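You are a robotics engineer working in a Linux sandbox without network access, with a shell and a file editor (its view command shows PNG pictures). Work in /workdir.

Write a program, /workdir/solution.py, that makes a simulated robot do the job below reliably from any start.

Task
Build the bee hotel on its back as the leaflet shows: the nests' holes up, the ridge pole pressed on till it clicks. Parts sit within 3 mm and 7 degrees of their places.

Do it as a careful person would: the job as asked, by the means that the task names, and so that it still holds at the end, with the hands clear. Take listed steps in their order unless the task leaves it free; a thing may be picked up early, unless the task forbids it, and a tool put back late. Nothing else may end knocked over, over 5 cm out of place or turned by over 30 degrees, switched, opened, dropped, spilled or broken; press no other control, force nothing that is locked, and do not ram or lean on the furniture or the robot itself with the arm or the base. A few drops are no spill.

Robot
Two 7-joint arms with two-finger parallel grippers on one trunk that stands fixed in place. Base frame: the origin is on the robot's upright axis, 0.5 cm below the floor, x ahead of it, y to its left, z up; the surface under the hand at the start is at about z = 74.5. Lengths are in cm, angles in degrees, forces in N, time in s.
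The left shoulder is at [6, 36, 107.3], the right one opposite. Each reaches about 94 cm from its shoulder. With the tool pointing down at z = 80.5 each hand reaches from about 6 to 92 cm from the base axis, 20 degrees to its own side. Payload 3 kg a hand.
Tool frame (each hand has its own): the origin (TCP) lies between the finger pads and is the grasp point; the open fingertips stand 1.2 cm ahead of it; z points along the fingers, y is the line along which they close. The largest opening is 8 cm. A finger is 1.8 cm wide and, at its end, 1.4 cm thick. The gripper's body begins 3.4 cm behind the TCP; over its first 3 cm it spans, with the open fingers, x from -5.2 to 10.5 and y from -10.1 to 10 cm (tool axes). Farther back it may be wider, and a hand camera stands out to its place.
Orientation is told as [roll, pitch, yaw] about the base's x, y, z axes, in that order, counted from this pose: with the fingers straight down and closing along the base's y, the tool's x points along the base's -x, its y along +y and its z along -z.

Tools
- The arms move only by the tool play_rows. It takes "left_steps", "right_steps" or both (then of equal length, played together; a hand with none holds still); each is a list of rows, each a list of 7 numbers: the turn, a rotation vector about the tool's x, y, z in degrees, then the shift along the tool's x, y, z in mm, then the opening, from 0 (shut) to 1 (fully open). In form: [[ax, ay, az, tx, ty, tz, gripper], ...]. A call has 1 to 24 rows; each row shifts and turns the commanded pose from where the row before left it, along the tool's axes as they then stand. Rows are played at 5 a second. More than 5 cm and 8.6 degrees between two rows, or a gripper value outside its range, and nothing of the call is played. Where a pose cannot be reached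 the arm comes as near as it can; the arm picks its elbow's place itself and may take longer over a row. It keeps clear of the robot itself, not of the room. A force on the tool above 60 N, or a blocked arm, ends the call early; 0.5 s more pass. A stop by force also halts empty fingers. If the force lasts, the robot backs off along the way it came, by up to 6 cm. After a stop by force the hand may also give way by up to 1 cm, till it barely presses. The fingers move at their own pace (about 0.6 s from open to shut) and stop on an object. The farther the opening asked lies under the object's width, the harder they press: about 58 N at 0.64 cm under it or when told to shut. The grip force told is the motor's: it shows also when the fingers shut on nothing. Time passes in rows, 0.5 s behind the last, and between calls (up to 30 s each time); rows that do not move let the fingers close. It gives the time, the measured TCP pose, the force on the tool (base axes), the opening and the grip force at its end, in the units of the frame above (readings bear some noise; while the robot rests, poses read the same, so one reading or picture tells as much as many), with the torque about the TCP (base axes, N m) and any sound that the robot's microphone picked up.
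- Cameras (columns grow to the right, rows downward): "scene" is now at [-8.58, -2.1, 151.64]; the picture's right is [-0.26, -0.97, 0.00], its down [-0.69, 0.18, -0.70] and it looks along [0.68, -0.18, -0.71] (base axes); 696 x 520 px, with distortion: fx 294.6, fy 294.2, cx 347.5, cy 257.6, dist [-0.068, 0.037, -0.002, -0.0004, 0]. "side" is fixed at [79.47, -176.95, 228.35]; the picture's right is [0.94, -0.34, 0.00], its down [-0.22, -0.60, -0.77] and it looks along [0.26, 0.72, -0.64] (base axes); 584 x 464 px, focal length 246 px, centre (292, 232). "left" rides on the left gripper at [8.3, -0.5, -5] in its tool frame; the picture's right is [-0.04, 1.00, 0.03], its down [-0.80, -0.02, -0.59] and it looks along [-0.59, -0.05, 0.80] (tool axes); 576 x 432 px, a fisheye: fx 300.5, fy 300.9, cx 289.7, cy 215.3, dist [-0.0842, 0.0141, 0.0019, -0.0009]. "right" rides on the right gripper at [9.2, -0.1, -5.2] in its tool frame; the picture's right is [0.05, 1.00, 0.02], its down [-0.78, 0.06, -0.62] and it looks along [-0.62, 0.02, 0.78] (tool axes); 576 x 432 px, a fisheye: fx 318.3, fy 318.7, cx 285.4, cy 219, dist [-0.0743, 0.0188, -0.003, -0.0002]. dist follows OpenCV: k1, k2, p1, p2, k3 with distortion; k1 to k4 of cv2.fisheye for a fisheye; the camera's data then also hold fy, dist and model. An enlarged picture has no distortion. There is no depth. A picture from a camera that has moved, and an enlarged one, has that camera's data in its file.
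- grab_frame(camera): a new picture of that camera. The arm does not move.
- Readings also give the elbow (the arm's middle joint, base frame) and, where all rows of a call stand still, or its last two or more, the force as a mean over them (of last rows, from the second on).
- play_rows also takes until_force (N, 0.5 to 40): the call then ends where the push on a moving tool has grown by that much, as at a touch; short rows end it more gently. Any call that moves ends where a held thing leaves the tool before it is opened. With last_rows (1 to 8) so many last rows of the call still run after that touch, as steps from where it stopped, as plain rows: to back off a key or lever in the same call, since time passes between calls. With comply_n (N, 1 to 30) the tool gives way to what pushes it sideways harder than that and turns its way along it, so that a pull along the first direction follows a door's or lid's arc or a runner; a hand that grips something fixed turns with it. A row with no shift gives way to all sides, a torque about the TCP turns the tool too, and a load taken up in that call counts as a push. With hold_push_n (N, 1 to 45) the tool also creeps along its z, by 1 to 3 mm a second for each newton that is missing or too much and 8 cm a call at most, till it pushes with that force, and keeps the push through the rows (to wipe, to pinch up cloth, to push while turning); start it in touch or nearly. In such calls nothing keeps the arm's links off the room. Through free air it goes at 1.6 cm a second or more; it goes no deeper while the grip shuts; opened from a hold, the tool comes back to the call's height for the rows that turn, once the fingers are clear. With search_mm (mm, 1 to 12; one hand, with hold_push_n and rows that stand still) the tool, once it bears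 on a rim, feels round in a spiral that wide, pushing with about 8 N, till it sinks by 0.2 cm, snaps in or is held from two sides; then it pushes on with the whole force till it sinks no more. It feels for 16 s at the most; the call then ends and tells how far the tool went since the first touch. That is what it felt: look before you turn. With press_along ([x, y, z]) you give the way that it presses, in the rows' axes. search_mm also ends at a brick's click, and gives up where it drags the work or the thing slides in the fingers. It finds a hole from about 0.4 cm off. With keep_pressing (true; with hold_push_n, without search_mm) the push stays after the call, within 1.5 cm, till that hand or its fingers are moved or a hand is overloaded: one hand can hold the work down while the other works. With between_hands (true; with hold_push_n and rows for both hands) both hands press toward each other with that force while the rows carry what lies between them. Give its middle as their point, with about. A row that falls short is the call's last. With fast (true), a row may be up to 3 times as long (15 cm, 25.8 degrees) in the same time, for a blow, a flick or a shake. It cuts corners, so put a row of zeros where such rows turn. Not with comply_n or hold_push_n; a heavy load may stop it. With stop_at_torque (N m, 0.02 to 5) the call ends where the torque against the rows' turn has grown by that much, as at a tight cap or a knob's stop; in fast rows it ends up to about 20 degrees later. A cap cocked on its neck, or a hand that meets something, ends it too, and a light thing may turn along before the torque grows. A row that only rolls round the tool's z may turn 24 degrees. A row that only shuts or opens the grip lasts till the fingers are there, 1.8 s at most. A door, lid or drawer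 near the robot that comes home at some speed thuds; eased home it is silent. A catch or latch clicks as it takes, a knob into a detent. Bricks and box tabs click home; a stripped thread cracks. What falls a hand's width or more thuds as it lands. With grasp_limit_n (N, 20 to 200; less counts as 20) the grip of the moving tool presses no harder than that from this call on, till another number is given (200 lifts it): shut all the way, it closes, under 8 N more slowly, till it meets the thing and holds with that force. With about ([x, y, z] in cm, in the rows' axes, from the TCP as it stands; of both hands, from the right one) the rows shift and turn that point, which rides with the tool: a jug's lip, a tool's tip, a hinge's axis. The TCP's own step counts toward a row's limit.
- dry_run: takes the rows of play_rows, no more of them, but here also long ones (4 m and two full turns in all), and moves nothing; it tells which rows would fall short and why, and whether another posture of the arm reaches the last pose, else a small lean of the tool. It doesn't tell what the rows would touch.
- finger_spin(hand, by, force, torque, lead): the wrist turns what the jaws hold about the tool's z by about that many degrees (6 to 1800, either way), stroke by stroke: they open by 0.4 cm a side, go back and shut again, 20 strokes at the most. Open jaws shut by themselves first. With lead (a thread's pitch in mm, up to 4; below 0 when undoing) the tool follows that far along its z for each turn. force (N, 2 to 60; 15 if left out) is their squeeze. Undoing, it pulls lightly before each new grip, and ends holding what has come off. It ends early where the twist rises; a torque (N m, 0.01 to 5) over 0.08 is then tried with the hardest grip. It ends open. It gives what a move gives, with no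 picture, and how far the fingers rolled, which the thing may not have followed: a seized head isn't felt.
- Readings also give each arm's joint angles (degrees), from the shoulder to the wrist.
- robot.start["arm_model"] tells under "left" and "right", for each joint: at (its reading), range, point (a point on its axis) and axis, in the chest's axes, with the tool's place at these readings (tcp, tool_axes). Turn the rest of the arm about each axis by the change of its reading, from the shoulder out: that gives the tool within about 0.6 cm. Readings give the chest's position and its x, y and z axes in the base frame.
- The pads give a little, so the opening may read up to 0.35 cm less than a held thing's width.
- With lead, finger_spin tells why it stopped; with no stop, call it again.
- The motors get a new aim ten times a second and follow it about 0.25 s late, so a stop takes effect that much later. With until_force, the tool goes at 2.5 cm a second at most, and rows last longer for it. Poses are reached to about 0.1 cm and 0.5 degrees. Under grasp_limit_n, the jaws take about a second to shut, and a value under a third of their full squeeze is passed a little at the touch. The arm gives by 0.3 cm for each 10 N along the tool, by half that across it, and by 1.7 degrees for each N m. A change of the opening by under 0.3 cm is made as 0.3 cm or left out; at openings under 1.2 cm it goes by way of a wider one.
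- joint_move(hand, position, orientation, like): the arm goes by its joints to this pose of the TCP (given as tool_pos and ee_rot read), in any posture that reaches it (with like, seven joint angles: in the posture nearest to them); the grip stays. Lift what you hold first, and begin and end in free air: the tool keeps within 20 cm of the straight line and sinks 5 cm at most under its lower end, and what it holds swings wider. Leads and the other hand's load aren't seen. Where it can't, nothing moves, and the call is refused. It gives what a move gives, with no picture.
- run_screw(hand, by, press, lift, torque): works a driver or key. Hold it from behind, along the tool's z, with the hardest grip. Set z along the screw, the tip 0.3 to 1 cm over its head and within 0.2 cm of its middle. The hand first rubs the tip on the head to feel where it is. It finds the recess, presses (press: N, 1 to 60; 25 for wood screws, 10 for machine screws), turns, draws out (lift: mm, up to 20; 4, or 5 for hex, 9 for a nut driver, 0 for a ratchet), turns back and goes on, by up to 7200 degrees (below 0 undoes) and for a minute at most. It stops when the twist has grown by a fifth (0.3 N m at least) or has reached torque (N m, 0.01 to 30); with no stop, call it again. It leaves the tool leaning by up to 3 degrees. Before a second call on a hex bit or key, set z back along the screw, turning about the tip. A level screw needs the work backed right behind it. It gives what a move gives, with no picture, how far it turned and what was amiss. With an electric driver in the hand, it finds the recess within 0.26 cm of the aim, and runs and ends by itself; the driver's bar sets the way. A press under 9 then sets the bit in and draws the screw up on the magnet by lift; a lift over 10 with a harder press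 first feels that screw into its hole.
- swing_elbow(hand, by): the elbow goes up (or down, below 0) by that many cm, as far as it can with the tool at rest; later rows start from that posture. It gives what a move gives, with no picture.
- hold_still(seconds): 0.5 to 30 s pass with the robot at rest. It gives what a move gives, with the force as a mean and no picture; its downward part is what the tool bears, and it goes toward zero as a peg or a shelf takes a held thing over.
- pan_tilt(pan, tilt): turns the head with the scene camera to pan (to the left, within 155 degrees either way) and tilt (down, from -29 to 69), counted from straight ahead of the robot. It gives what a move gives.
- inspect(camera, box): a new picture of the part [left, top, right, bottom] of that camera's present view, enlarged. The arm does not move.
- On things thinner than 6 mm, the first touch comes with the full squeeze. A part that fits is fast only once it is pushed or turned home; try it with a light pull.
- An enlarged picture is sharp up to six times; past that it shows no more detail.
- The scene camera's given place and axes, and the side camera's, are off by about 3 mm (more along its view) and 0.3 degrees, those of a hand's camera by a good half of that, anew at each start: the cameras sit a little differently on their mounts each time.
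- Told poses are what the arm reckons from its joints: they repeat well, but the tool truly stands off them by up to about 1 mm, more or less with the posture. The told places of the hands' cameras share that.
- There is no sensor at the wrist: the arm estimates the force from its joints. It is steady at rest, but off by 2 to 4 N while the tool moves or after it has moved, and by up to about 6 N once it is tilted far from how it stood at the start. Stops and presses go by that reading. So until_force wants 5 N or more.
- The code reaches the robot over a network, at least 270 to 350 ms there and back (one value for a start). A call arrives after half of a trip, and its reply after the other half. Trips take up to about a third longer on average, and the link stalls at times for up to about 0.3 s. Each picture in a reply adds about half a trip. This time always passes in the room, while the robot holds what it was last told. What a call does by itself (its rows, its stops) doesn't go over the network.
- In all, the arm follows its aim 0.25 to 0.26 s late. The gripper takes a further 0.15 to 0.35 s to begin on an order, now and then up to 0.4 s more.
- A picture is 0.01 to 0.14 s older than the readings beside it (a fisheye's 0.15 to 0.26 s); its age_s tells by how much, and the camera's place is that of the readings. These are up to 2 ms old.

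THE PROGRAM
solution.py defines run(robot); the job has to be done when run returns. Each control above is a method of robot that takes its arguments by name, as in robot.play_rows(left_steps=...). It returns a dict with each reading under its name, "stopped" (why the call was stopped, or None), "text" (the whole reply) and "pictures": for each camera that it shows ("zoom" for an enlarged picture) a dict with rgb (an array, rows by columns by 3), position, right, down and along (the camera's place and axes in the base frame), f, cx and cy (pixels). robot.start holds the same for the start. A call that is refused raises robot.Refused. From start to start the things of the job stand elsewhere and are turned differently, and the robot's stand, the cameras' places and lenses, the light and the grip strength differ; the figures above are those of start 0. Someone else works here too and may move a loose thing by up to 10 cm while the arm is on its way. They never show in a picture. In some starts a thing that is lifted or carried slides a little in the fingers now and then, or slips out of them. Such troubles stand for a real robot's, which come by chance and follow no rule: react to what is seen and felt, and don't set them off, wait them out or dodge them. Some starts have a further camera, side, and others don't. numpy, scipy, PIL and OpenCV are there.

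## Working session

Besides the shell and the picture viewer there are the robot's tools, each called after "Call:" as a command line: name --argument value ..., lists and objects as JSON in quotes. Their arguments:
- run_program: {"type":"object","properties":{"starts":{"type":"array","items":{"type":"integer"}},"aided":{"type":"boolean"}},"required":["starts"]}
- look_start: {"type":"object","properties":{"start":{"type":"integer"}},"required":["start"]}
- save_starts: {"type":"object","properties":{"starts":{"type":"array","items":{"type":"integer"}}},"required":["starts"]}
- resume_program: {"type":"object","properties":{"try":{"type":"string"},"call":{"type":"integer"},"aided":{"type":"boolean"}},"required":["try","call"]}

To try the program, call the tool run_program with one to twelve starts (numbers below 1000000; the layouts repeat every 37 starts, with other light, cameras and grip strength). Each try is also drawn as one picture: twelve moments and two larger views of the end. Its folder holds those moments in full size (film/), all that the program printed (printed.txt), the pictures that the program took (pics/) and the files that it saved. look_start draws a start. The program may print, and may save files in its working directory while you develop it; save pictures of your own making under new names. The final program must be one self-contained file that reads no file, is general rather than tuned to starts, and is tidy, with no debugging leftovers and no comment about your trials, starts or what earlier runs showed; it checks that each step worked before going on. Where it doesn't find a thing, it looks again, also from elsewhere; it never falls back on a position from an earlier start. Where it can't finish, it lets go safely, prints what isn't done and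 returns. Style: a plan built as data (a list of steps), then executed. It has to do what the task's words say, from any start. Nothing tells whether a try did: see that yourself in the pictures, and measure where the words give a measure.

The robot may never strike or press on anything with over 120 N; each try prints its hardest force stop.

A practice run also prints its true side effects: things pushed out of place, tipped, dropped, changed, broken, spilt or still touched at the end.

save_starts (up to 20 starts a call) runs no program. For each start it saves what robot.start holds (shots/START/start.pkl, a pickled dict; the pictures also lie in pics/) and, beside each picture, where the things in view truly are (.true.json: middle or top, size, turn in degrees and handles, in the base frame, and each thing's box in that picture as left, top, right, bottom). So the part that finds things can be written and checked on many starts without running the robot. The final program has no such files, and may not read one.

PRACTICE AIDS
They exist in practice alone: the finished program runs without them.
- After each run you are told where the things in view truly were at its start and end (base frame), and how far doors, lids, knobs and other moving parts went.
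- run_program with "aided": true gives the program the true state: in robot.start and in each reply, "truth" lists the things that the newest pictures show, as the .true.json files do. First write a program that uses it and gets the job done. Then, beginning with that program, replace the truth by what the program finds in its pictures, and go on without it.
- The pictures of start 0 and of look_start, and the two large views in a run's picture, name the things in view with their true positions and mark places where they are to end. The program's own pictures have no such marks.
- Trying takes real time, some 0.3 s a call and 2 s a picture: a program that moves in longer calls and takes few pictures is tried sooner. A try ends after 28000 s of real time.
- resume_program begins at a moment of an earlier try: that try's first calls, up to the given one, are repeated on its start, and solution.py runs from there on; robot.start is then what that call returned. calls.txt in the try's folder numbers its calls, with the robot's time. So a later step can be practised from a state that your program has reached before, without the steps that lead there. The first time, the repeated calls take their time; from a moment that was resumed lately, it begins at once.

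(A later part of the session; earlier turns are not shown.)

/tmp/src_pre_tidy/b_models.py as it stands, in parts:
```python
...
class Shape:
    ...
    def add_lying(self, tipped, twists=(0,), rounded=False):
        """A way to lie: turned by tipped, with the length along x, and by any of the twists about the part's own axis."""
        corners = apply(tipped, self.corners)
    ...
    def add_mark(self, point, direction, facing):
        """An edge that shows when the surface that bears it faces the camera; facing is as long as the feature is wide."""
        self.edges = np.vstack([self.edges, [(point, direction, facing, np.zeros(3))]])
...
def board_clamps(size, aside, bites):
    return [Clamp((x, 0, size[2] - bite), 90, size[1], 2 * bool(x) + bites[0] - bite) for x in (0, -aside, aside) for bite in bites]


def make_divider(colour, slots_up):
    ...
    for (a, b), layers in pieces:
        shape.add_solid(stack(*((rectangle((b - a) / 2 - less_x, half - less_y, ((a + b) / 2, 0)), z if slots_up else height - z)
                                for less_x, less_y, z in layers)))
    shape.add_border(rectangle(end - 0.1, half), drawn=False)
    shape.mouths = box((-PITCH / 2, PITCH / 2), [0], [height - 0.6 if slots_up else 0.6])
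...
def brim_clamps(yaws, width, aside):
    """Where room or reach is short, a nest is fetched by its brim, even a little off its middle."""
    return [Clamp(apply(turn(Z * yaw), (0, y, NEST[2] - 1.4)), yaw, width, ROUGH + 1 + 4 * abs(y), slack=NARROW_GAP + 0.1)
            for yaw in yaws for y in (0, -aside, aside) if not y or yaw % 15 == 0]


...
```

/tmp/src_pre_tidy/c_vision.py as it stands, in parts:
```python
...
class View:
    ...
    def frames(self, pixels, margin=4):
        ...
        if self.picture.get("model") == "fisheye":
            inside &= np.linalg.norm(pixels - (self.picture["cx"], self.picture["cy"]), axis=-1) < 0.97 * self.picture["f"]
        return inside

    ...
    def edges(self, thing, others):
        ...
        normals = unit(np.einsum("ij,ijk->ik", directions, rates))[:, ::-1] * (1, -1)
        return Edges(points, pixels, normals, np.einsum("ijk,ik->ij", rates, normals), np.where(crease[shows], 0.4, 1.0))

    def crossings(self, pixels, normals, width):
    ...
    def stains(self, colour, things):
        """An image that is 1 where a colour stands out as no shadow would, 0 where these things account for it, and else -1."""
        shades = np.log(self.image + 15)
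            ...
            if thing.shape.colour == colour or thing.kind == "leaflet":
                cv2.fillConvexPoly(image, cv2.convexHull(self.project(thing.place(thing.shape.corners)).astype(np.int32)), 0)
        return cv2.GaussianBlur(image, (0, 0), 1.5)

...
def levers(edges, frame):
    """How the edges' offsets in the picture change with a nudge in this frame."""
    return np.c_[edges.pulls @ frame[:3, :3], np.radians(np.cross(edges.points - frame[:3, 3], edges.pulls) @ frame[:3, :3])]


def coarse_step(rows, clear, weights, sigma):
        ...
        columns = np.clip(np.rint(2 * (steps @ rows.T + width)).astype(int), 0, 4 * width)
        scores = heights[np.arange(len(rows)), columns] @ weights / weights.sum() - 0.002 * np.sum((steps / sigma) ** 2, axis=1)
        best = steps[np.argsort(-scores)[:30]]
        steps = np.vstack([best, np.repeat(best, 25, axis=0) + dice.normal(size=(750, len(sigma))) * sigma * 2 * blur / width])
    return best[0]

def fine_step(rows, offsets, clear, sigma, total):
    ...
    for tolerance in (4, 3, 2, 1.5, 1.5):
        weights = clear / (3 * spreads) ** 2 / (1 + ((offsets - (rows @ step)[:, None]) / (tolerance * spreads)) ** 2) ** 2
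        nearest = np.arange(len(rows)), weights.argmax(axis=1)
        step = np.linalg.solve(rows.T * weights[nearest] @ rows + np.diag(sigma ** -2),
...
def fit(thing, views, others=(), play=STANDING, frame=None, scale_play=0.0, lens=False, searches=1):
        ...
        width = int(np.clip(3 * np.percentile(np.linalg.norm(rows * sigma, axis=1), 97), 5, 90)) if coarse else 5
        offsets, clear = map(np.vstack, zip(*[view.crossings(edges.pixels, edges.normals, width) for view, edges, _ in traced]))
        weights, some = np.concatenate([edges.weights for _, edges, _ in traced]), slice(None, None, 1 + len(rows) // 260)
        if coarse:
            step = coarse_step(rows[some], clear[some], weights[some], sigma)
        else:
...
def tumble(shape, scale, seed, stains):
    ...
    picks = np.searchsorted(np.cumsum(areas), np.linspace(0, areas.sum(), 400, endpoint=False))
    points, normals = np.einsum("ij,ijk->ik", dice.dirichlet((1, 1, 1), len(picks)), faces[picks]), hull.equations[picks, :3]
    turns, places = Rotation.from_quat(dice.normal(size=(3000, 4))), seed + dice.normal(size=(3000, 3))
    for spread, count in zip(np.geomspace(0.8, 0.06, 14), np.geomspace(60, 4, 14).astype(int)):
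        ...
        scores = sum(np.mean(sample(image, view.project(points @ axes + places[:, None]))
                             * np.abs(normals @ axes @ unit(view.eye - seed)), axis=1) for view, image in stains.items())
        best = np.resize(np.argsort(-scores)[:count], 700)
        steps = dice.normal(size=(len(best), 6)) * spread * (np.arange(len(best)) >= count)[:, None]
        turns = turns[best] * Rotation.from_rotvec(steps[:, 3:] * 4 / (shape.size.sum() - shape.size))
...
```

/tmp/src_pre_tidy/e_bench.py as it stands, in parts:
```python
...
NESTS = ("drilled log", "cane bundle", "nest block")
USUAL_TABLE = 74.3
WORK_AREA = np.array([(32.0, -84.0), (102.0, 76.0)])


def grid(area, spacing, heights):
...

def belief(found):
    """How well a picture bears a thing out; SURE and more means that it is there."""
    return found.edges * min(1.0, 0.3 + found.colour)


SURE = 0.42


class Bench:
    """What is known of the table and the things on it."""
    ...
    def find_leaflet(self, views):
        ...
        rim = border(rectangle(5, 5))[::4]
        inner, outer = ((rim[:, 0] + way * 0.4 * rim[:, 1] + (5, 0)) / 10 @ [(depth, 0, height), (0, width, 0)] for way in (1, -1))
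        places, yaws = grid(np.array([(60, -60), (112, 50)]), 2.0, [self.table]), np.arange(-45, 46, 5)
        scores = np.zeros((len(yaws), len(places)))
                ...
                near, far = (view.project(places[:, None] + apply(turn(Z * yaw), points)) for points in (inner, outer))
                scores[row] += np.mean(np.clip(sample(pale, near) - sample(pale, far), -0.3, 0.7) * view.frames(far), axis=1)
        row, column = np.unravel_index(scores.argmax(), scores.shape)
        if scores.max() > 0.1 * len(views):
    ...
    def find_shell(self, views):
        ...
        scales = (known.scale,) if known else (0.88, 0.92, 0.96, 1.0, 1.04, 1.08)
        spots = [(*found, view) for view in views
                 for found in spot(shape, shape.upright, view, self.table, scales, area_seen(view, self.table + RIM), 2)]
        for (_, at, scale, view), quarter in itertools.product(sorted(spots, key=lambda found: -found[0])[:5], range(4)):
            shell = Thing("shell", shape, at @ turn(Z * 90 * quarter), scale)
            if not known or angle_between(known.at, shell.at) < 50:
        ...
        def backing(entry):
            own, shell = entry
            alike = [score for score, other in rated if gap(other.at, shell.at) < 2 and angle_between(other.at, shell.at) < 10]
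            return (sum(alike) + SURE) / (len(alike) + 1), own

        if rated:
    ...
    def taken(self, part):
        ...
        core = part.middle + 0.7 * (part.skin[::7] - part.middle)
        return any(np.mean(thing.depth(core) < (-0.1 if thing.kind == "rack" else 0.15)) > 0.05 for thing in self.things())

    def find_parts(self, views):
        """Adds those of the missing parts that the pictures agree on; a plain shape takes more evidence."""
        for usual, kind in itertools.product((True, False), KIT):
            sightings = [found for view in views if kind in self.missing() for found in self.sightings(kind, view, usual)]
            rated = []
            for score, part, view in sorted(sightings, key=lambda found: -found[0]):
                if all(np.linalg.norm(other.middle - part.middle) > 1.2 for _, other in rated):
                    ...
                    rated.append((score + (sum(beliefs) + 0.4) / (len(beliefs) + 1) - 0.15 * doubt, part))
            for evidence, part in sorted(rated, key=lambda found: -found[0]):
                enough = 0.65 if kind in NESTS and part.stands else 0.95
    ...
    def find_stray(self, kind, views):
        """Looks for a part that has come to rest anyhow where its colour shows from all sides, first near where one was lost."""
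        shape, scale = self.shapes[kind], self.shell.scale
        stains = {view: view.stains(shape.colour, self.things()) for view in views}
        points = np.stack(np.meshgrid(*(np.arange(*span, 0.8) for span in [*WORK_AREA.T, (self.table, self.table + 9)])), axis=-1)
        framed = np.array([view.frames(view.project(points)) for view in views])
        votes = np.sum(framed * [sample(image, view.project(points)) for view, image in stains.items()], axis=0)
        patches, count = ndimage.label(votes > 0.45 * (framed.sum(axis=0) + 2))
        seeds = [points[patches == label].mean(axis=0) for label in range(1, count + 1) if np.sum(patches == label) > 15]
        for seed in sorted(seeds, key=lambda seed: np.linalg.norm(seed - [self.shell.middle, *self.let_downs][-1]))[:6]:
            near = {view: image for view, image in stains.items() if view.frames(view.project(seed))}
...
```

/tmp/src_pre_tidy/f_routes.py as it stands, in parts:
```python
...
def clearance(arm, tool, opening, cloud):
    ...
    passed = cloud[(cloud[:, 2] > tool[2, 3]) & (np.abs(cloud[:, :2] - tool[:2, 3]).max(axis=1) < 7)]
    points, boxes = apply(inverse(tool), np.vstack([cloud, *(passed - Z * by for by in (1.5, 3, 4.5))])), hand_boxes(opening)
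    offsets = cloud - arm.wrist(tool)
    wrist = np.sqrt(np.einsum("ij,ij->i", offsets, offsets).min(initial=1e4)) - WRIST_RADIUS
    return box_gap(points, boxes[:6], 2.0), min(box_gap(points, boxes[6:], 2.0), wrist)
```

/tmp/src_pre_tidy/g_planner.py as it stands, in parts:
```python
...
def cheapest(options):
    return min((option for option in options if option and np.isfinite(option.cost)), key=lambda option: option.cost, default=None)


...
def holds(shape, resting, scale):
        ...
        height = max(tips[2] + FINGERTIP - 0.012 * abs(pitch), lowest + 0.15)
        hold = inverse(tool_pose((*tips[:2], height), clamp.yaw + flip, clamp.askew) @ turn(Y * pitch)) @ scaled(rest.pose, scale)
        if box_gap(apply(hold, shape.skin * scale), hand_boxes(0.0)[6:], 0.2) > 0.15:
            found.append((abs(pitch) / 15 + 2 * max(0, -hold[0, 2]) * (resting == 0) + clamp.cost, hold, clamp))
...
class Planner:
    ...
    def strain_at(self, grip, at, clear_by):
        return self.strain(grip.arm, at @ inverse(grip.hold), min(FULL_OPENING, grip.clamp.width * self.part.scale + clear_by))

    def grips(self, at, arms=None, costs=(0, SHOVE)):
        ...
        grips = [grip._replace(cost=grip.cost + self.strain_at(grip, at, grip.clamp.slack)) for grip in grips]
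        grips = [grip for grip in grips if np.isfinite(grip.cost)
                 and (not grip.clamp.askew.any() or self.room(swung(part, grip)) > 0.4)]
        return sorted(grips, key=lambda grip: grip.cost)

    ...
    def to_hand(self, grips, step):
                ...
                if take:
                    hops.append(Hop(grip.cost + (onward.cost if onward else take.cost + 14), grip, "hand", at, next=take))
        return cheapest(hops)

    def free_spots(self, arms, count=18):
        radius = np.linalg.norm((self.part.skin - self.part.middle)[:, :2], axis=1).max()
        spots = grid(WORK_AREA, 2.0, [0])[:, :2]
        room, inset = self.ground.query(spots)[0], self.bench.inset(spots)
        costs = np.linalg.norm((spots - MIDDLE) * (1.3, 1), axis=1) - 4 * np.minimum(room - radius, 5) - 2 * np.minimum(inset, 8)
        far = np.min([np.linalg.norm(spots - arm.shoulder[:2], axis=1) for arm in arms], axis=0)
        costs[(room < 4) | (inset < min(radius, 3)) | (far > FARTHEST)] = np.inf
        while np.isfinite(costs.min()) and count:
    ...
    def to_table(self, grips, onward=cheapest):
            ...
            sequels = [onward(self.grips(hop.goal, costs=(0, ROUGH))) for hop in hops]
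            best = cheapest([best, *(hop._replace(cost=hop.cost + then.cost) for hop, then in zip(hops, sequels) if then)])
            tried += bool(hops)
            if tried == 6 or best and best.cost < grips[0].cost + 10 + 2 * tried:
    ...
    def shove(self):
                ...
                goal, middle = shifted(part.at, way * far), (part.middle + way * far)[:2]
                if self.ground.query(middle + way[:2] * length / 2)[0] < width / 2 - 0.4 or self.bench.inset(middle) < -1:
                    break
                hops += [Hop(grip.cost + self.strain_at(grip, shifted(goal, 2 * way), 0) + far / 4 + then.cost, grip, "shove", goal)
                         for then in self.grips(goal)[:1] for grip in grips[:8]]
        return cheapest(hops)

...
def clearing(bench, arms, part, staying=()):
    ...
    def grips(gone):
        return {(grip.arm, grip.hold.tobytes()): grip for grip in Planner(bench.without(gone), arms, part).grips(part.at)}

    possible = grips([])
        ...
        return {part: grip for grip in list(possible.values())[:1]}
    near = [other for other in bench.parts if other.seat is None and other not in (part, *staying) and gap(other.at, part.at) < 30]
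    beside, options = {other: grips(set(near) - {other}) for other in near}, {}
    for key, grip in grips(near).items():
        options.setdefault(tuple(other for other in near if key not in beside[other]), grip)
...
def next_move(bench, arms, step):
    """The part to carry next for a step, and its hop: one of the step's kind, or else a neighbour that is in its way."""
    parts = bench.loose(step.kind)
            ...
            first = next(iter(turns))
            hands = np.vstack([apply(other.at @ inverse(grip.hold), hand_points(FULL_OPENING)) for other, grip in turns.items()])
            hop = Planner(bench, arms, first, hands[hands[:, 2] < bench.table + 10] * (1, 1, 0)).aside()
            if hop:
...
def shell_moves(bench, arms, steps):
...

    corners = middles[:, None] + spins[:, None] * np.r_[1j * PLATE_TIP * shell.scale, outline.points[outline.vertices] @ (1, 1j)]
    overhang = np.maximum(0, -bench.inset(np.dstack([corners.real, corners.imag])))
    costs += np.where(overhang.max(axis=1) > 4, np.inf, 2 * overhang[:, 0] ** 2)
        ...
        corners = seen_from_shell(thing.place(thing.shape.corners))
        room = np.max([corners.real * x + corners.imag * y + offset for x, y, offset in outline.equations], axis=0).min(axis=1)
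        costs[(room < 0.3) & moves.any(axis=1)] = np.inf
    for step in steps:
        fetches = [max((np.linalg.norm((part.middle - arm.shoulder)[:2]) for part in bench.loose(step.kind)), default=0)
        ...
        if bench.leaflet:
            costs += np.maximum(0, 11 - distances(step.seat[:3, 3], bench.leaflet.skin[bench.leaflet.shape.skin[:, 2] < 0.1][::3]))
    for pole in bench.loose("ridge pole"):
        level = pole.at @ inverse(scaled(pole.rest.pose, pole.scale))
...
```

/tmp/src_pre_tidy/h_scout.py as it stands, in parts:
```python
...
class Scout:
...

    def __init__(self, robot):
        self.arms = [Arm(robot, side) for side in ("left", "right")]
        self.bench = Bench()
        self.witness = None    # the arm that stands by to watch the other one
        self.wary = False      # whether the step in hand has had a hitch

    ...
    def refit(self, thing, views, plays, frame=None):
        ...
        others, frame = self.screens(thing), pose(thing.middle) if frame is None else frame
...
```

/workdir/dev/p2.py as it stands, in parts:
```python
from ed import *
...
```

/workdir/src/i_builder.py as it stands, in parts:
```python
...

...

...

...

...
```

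```bash
cd /workdir/dev; python - <<'E'
from ed import *
b='src/b_models.py'
sub(b,'"""A way to lie: turned by tipped, with the length along x, and by any of the twists about the part\'s own axis."""','"""A way to lie: turned by tipped, with the length along x, and by any of the twists about its own axis."""')
sub(b,'"""An edge that shows when the surface that bears it faces the camera; facing is as long as the feature is wide."""','"""An edge that shows when its surface faces the camera; facing is as long as the feature is wide."""')
sub(b,'''2 * bool(x) + bites[0] - bite) for x in (0, -aside, aside) for bite in bites]''','''2 * bool(x) + bites[0] - bite)
            for x in (0, -aside, aside) for bite in bites]''')
sub(b,'''        shape.add_solid(stack(*((rectangle((b - a) / 2 - less_x, half - less_y, ((a + b) / 2, 0)), z if slots_up else height - z)
                                for less_x, less_y, z in layers)))
''','''        outlines = [rectangle((b - a) / 2 - less_x, half - less_y, ((a + b) / 2, 0)) for less_x, less_y, _ in layers]
        shape.add_solid(stack(*zip(outlines, [z if slots_up else height - z for _, _, z in layers])))
''')
sub(b,'''yaw, width, ROUGH + 1 + 4 * abs(y), slack=NARROW_GAP + 0.1)
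''','''yaw, width, ROUGH + 1 + 4 * abs(y),
                  slack=NARROW_GAP + 0.1)
''')
c='src/c_vision.py'
sub(c,'''            inside &= np.linalg.norm(pixels - (self.picture["cx"], self.picture["cy"]), axis=-1) < 0.97 * self.picture["f"]
''','''            centre = self.picture["cx"], self.picture["cy"]
            inside &= np.linalg.norm(pixels - centre, axis=-1) < 0.97 * self.picture["f"]
''')
sub(c,'''        return Edges(points, pixels, normals, np.einsum("ijk,ik->ij", rates, normals), np.where(crease[shows], 0.4, 1.0))
''','''        pulls = np.einsum("ijk,ik->ij", rates, normals)
        return Edges(points, pixels, normals, pulls, np.where(crease[shows], 0.4, 1.0))
''')
sub(c,'"""An image that is 1 where a colour stands out as no shadow would, 0 where these things account for it, and else -1."""','"""An image: 1 where a colour stands out as no shadow would, 0 where these things account for it, else -1."""')
sub(c,'''                cv2.fillConvexPoly(image, cv2.convexHull(self.project(thing.place(thing.shape.corners)).astype(np.int32)), 0)
''','''                corners = self.project(thing.place(thing.shape.corners))
                cv2.fillConvexPoly(image, cv2.convexHull(corners.astype(np.int32)), 0)
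''')
sub(c,'''    return np.c_[edges.pulls @ frame[:3, :3], np.radians(np.cross(edges.points - frame[:3, 3], edges.pulls) @ frame[:3, :3])]
''','''    moments = np.cross(edges.points - frame[:3, 3], edges.pulls)
    return np.c_[edges.pulls @ frame[:3, :3], np.radians(moments @ frame[:3, :3])]
''')
sub(c,'''        scores = heights[np.arange(len(rows)), columns] @ weights / weights.sum() - 0.002 * np.sum((steps / sigma) ** 2, axis=1)
''','''        scores = heights[np.arange(len(rows)), columns] @ weights / weights.sum()
        scores -= 0.002 * np.sum((steps / sigma) ** 2, axis=1)
''')
sub(c,'''        steps = np.vstack([best, np.repeat(best, 25, axis=0) + dice.normal(size=(750, len(sigma))) * sigma * 2 * blur / width])
''','''        scatter = dice.normal(size=(750, len(sigma))) * sigma * 2 * blur / width
        steps = np.vstack([best, np.repeat(best, 25, axis=0) + scatter])
''')
sub(c,'''        weights = clear / (3 * spreads) ** 2 / (1 + ((offsets - (rows @ step)[:, None]) / (tolerance * spreads)) ** 2) ** 2
''','''        misses = (offsets - (rows @ step)[:, None]) / (tolerance * spreads)
        weights = clear / (3 * spreads) ** 2 / (1 + misses ** 2) ** 2
''')
sub(c,'''        offsets, clear = map(np.vstack, zip(*[view.crossings(edges.pixels, edges.normals, width) for view, edges, _ in traced]))
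        weights, some = np.concatenate([edges.weights for _, edges, _ in traced]), slice(None, None, 1 + len(rows) // 260)
        if coarse:
''','''        crossings = [view.crossings(edges.pixels, edges.normals, width) for view, edges, _ in traced]
        offsets, clear = map(np.vstack, zip(*crossings))
        weights = np.concatenate([edges.weights for _, edges, _ in traced])
        if coarse:
            some = slice(None, None, 1 + len(rows) // 260)
''')
sub(c,'''    points, normals = np.einsum("ij,ijk->ik", dice.dirichlet((1, 1, 1), len(picks)), faces[picks]), hull.equations[picks, :3]
''','''    points = np.einsum("ij,ijk->ik", dice.dirichlet((1, 1, 1), len(picks)), faces[picks])
    normals = hull.equations[picks, :3]
''')
sub(c,'''axis=1) for view, image in stains.items())
''','''axis=1)
                     for view, image in stains.items())
''')
e='src/e_bench.py'
sub(e,'''        inner, outer = ((rim[:, 0] + way * 0.4 * rim[:, 1] + (5, 0)) / 10 @ [(depth, 0, height), (0, width, 0)] for way in (1, -1))
''','''        sides = [(depth, 0, height), (0, width, 0)]
        inner, outer = ((rim[:, 0] + way * 0.4 * rim[:, 1] + (5, 0)) / 10 @ sides for way in (1, -1))
''')
sub(e,'''                scores[row] += np.mean(np.clip(sample(pale, near) - sample(pale, far), -0.3, 0.7) * view.frames(far), axis=1)
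''','''                contrast = np.clip(sample(pale, near) - sample(pale, far), -0.3, 0.7)
                scores[row] += np.mean(contrast * view.frames(far), axis=1)
''')
sub(e,'''        spots = [(*found, view) for view in views
                 for found in spot(shape, shape.upright, view, self.table, scales, area_seen(view, self.table + RIM), 2)]
        for (_, at, scale, view), quarter in itertools.product(sorted(spots, key=lambda found: -found[0])[:5], range(4)):
''','''        areas = {view: area_seen(view, self.table + RIM) for view in views}
        spots = [(*found, view) for view, area in areas.items()
                 for found in spot(shape, shape.upright, view, self.table, scales, area, 2)]
        for (_, at, scale, view), quarter in itertools.product(best_first(spots)[:5], range(4)):
''')
sub(e,'sorted(sightings, key=lambda found: -found[0])','best_first(sightings)')
sub(e,'sorted(rated, key=lambda found: -found[0])','best_first(rated)')
sub(e,'''def belief(found):
    """How well a picture bears a thing out; SURE and more means that it is there."""
    return found.edges * min(1.0, 0.3 + found.colour)


SURE = 0.42

''','''def belief(found):
    """How well a picture bears a thing out; SURE and more means that it is there."""
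    return found.edges * min(1.0, 0.3 + found.colour)


def best_first(scored):
    return sorted(scored, key=lambda entry: -entry[0])

''')
sub(e,'''WORK_AREA = np.array([(32.0, -84.0), (102.0, 76.0)])
''','''WORK_AREA = np.array([(32.0, -84.0), (102.0, 76.0)])
SURE = 0.42
''')
sub(e,'''USUAL_TABLE = 74.3
''','''USUAL_TABLE = 74.3    # only a first guess: the height is measured along with the shell
''')
sub(e,'''            alike = [score for score, other in rated if gap(other.at, shell.at) < 2 and angle_between(other.at, shell.at) < 10]
''','''            alike = [score for score, other in rated
                     if gap(other.at, shell.at) < 2 and angle_between(other.at, shell.at) < 10]
''')
sub(e,'''0.15)) > 0.05 for thing in self.things())
''','''0.15)) > 0.05
                   for thing in self.things())
''')
sub(e,'''            sightings = [found for view in views if kind in self.missing() for found in self.sightings(kind, view, usual)]
''','''            if kind not in self.missing():
                continue
            sightings = [found for view in views for found in self.sightings(kind, view, usual)]
''')
sub(e,'"""Looks for a part that has come to rest anyhow where its colour shows from all sides, first near where one was lost."""','"""Looks for a part that lies anyhow where its colour shows from all sides, first near where one was lost."""')
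sub(e,'''        points = np.stack(np.meshgrid(*(np.arange(*span, 0.8) for span in [*WORK_AREA.T, (self.table, self.table + 9)])), axis=-1)
''','''        spans = [*WORK_AREA.T, (self.table, self.table + 9)]
        points = np.stack(np.meshgrid(*(np.arange(*span, 0.8) for span in spans)), axis=-1)
''')
sub(e,'''        patches, count = ndimage.label(votes > 0.45 * (framed.sum(axis=0) + 2))
        seeds = [points[patches == label].mean(axis=0) for label in range(1, count + 1) if np.sum(patches == label) > 15]
''','''        labels, count = ndimage.label(votes > 0.45 * (framed.sum(axis=0) + 2))
        patches = [points[labels == label] for label in range(1, count + 1)]
        seeds = [patch.mean(axis=0) for patch in patches if len(patch) > 15]
''')
f='src/f_routes.py'
sub(f,'''    points, boxes = apply(inverse(tool), np.vstack([cloud, *(passed - Z * by for by in (1.5, 3, 4.5))])), hand_boxes(opening)
    offsets = cloud - arm.wrist(tool)
''','''    points = apply(inverse(tool), np.vstack([cloud, *(passed - Z * by for by in (1.5, 3, 4.5))]))
    boxes, offsets = hand_boxes(opening), cloud - arm.wrist(tool)
''')
g='src/g_planner.py'
sub(g,'''    return min((option for option in options if option and np.isfinite(option.cost)), key=lambda option: option.cost, default=None)
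''','''    possible = (option for option in options if option and np.isfinite(option.cost))
    return min(possible, key=lambda option: option.cost, default=None)
''')
sub(g,'''        hold = inverse(tool_pose((*tips[:2], height), clamp.yaw + flip, clamp.askew) @ turn(Y * pitch)) @ scaled(rest.pose, scale)
''','''        tool = tool_pose((*tips[:2], height), clamp.yaw + flip, clamp.askew) @ turn(Y * pitch)
        hold = inverse(tool) @ scaled(rest.pose, scale)
''')
sub(g,'''        return self.strain(grip.arm, at @ inverse(grip.hold), min(FULL_OPENING, grip.clamp.width * self.part.scale + clear_by))
''','''        opening = min(FULL_OPENING, grip.clamp.width * self.part.scale + clear_by)
        return self.strain(grip.arm, at @ inverse(grip.hold), opening)
''')
sub(g,'''                    hops.append(Hop(grip.cost + (onward.cost if onward else take.cost + 14), grip, "hand", at, next=take))
''','''                    cost = grip.cost + (onward.cost if onward else take.cost + 14)
                    hops.append(Hop(cost, grip, "hand", at, next=take))
''')
sub(g,'''    def free_spots(self, arms, count=18):
''','''    def free_spots(self, arms, count=18):
        """Spots on the table that one of these arms reaches, the roomy and central ones first."""
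''')
sub(g,'''        costs = np.linalg.norm((spots - MIDDLE) * (1.3, 1), axis=1) - 4 * np.minimum(room - radius, 5) - 2 * np.minimum(inset, 8)
''','''        costs = np.linalg.norm((spots - MIDDLE) * (1.3, 1), axis=1)
        costs -= 4 * np.minimum(room - radius, 5) + 2 * np.minimum(inset, 8)
''')
sub(g,'''            best = cheapest([best, *(hop._replace(cost=hop.cost + then.cost) for hop, then in zip(hops, sequels) if then)])
''','''            wholes = [hop._replace(cost=hop.cost + then.cost) for hop, then in zip(hops, sequels) if then]
            best = cheapest([best, *wholes])
''')
sub(g,'''                if self.ground.query(middle + way[:2] * length / 2)[0] < width / 2 - 0.4 or self.bench.inset(middle) < -1:
                    break
                hops += [Hop(grip.cost + self.strain_at(grip, shifted(goal, 2 * way), 0) + far / 4 + then.cost, grip, "shove", goal)
                         for then in self.grips(goal)[:1] for grip in grips[:8]]
''','''                room = self.ground.query(middle + way[:2] * length / 2)[0]
                if room < width / 2 - 0.4 or self.bench.inset(middle) < -1:
                    break
                for then, grip in itertools.product(self.grips(goal)[:1], grips[:8]):
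                    cost = grip.cost + self.strain_at(grip, shifted(goal, 2 * way), 0) + far / 4 + then.cost
                    hops.append(Hop(cost, grip, "shove", goal))
''')
sub(g,'''        return {(grip.arm, grip.hold.tobytes()): grip for grip in Planner(bench.without(gone), arms, part).grips(part.at)}
''','''        planner = Planner(bench.without(gone), arms, part)
        return {(grip.arm, grip.hold.tobytes()): grip for grip in planner.grips(part.at)}
''')
sub(g,'''    near = [other for other in bench.parts if other.seat is None and other not in (part, *staying) and gap(other.at, part.at) < 30]
''','''    near = [other for other in bench.parts
            if other.seat is None and other not in (part, *staying) and gap(other.at, part.at) < 30]
''')
sub(g,'"""The part to carry next for a step, and its hop: one of the step\'s kind, or else a neighbour that is in its way."""','"""The part to carry next for a step, and its hop: one of the step\'s kind, or else a neighbour in its way."""')
sub(g,'''            hands = np.vstack([apply(other.at @ inverse(grip.hold), hand_points(FULL_OPENING)) for other, grip in turns.items()])
''','''            tools = [other.at @ inverse(grip.hold) for other, grip in turns.items()]
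            hands = np.vstack([apply(tool, hand_points(FULL_OPENING)) for tool in tools])
''')
sub(g,'''    corners = middles[:, None] + spins[:, None] * np.r_[1j * PLATE_TIP * shell.scale, outline.points[outline.vertices] @ (1, 1j)]
''','''    corners = np.r_[1j * PLATE_TIP * shell.scale, outline.points[outline.vertices] @ (1, 1j)]
    corners = middles[:, None] + spins[:, None] * corners
''')
sub(g,'''        room = np.max([corners.real * x + corners.imag * y + offset for x, y, offset in outline.equations], axis=0).min(axis=1)
        costs[(room < 0.3) & moves.any(axis=1)] = np.inf
''','''        room = np.max([corners.real * x + corners.imag * y + offset for x, y, offset in outline.equations], axis=0)
        costs[(room.min(axis=1) < 0.3) & moves.any(axis=1)] = np.inf
''')
sub(g,'''            costs += np.maximum(0, 11 - distances(step.seat[:3, 3], bench.leaflet.skin[bench.leaflet.shape.skin[:, 2] < 0.1][::3]))
''','''            foot = bench.leaflet.skin[bench.leaflet.shape.skin[:, 2] < 0.1][::3]
            costs += np.maximum(0, 11 - distances(step.seat[:3, 3], foot))
''')
sub(g,'''    grips = [grip for grip in grips
             if grip.clamp.cost < SHOVE or not move[2] and unit(move) @ (shell.at @ turn(Z * grip.clamp.yaw))[:3, 1] > 0.97]
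''','''    grips = [grip for grip in grips if grip.clamp.cost < SHOVE
             or not move[2] and unit(move) @ (shell.at @ turn(Z * grip.clamp.yaw))[:3, 1] > 0.97]
''')
h='src/h_scout.py'
sub(h,'''        guesses = [(np.zeros(6), [plays.narrow]), (np.zeros(6), [plays.wide, np.multiply(plays.wide, 0.3)]),
                   *((dice * plays.wide, [np.multiply(plays.wide, 0.5), np.multiply(plays.wide, 0.3)]) for dice in SCATTER)]
''','''        wide = np.array(plays.wide)
        guesses = [(np.zeros(6), [plays.narrow]), (np.zeros(6), [wide, 0.3 * wide]),
                   *((dice * wide, [0.5 * wide, 0.3 * wide]) for dice in SCATTER)]
''')
sub(h,'''        limb = cKDTree(np.vstack([apply(holder.tool, hand_points(0.0)), along(holder.wrist(holder.tool), holder.read("elbow"), 3)]))
''','''        forearm = along(holder.wrist(holder.tool), holder.read("elbow"), 3)
        limb = cKDTree(np.vstack([apply(holder.tool, hand_points(0.0)), forearm]))
''')
sub(h,'''                worth = view.sees(part.skin[::5], screens).mean() * abs(unit(view.eye - part.middle) @ holder.tool[:3, 1])
''','''                from_the_side = abs(unit(view.eye - part.middle) @ holder.tool[:3, 1])
                worth = view.sees(part.skin[::5], screens).mean() * from_the_side
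''')
i='src/i_builder.py'
sub(i,'''        tools = [shifted(tool, top - apply(tool, (np.clip(-6 * tool[2, 0], -0.9, 0.9), 0, FINGERTIP))) for tool in tools]
''','''        tips = [apply(tool, (np.clip(-6 * tool[2, 0], -0.9, 0.9), 0, FINGERTIP)) for tool in tools]
        tools = [shifted(tool, top - tip) for tool, tip in zip(tools, tips)]
''')
sub(i,'''    def grasp(self, thing, grip):
''','''    def grasp(self, thing, grip):
        """Shuts the jaws on a thing, and checks by their opening that they have it."""
''')
sub(i,'''    def pick(self, part, grip):
''','''    def pick(self, part, grip):
        """Takes a part up from where it rests, or over from the other hand."""
''')
sub(i,'''    def prepare(self):
''','''    def prepare(self):
        """Finds the kit, brings the shell within reach and gauges both cameras on it."""
''')
sub(i,'''    def stand_clear(self):
''','''    def stand_clear(self):
        """Puts down whatever is still held, and takes both hands away from the work."""
''')
sub(i,'''    placed = None

''','''    def __init__(self, robot):
        super().__init__(robot)
        self.placed = None

''')
E
cd ..; dev/build.sh; awk 'length>120{print substr(FILENAME,5,1) FNR":"$0}' src/*.py; python dev/unused.py; grep -n -i "start\b\|trial\|debug\|TODO" solution.py | head -30
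```

```text
2246 solution.py
arg upright_only points
def run
80:def ring(radius, count, centre=(0, 0), start=0.0):
81:    angles = np.radians(start + 360 * np.arange(count) / count)
758:    trials = list(itertools.product(scales, np.arange(0, rest.period, np.degrees(1.6 * cell / radius))))
759:    for index, (scale, yaw) in enumerate(trials):
770:        scale, yaw = trials[choice[row, column]]
866:        self.reply = robot.start
867:        self.shoulder = np.add(robot.start["chest position"], (6, 36 * self.sign, 0))
913:    def between(self, start, end, stride=4.0, swing=7.5):
916:                             lean_of(tool)] for tool in (start, end))
1167:                trial = part.copy(part.at)
1168:                fit(trial, [view], others, STANDING if part.kind not in RACKED else LOOSELY)
1169:                yield belief(match(trial, view, others))
1290:    start, best = arm.tool, (np.inf, None)
1292:        straight = arm.between(start, goal, stride=2)
1294:        ends = [start, *[shifted(halfway, -bend * arm.outward(halfway[:3, 3]))] * bool(bend), goal]
1786:        trial, doubt = shell.copy(shell.at), 0.15 if any(other.gauged for other in self.arms) else 1.0
1788:            fit(trial, some, bench.things(but=shell), (0.4, 0.4, 0.5 * doubt, 0.03, 0.03, 1.0),
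1790:        if np.mean([belief(match(trial, view, bench.things(but=shell))) for view in views]) < SURE:
1794:            thing.scale = trial.scale
1795:        bench.shift_shell(trial.at)
1796:        bench.table, arm.gauged = trial.at[2, 3], len(views) > 4
1840:            trial = thing.copy(nudge(step, frame) @ thing.at)
1842:                fit(trial, views, others, play, frame, searches=3 - len(stages))
1843:            found = Match(*np.mean([match(trial, view, others) for view in views], axis=0))
1845:                best = found.edges, trial.at
```

```bash
cd /workdir/dev; grep -o "ring([^()]*,[^()]*,[^()]*,[^()]*)" ../solution.py | head; python - <<'E'
from ed import *
sub('src/a_geometry.py','''def ring(radius, count, centre=(0, 0), start=0.0):
    angles = np.radians(start + 360 * np.arange(count) / count)''','''def ring(radius, count, centre=(0, 0)):
    angles = np.radians(360 * np.arange(count) / count)''')
E
cat > t62.py <<'E'
from lib import *
vs,arms=loadviews('/workdir/runs/037_start371',range(2,16)); B=Bench()
wide=[v for v in vs if v.picture.get('model')=='fisheye']; zs=[v for v in vs if v not in wide]
B.find_leaflet(wide); print(desc(B.leaflet.at)); B.find_shell(zs); print(desc(B.shell.at)); B.find_parts(zs); print(B.missing())
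B.forget(B.loose('gable block')[0]); B.find_stray('gable block',zs); print(B.missing())
E
(python t62.py > /tmp/a.txt 2>&1; timeout 450 python t49.py 0 14 2 >> /tmp/a.txt 2>&1) & (timeout 550 python t49.py 1 11 23 30 > /tmp/b.txt 2>&1); wait; cat /tmp/a.txt /tmp/b.txt | cut -c1-260
```

```text
(95.98 -2.30 74.57 | yaw -13.0 tilt 0.9)
(71.69 -9.60 74.31 | yaw -112.6 tilt 0.0)
{}
{}
L14 182s [-4. -4.] -45  ['cane'] | neR3 caR7 gaL5 ri>h4
L11 177s [-10.   4.] 60  ['cane'] | drR3 drR7 ga>t28~ gaR4 ri>h1
      drR3 drR7 ga>t28~ gaR4 ri>h1
      drR4 drR7 ga>t28~ gaR4 ri>h1
      drR3 drR7 ga>t27~ gaR4 ri>h1
L23 233s [-14.   2.] -90  ['dril'] | ga>t27~ gaR5 ri>t11 ri>h1
```

```bash
cd /workdir; dev/build.sh dev/hooks.py; rm -rf /tmp/src_039; cp -r src /tmp/src_039; df -h /workdir | tail -1
```

```text
2319 solution.py
/dev/vda        252G   16G   66G  19% /
```

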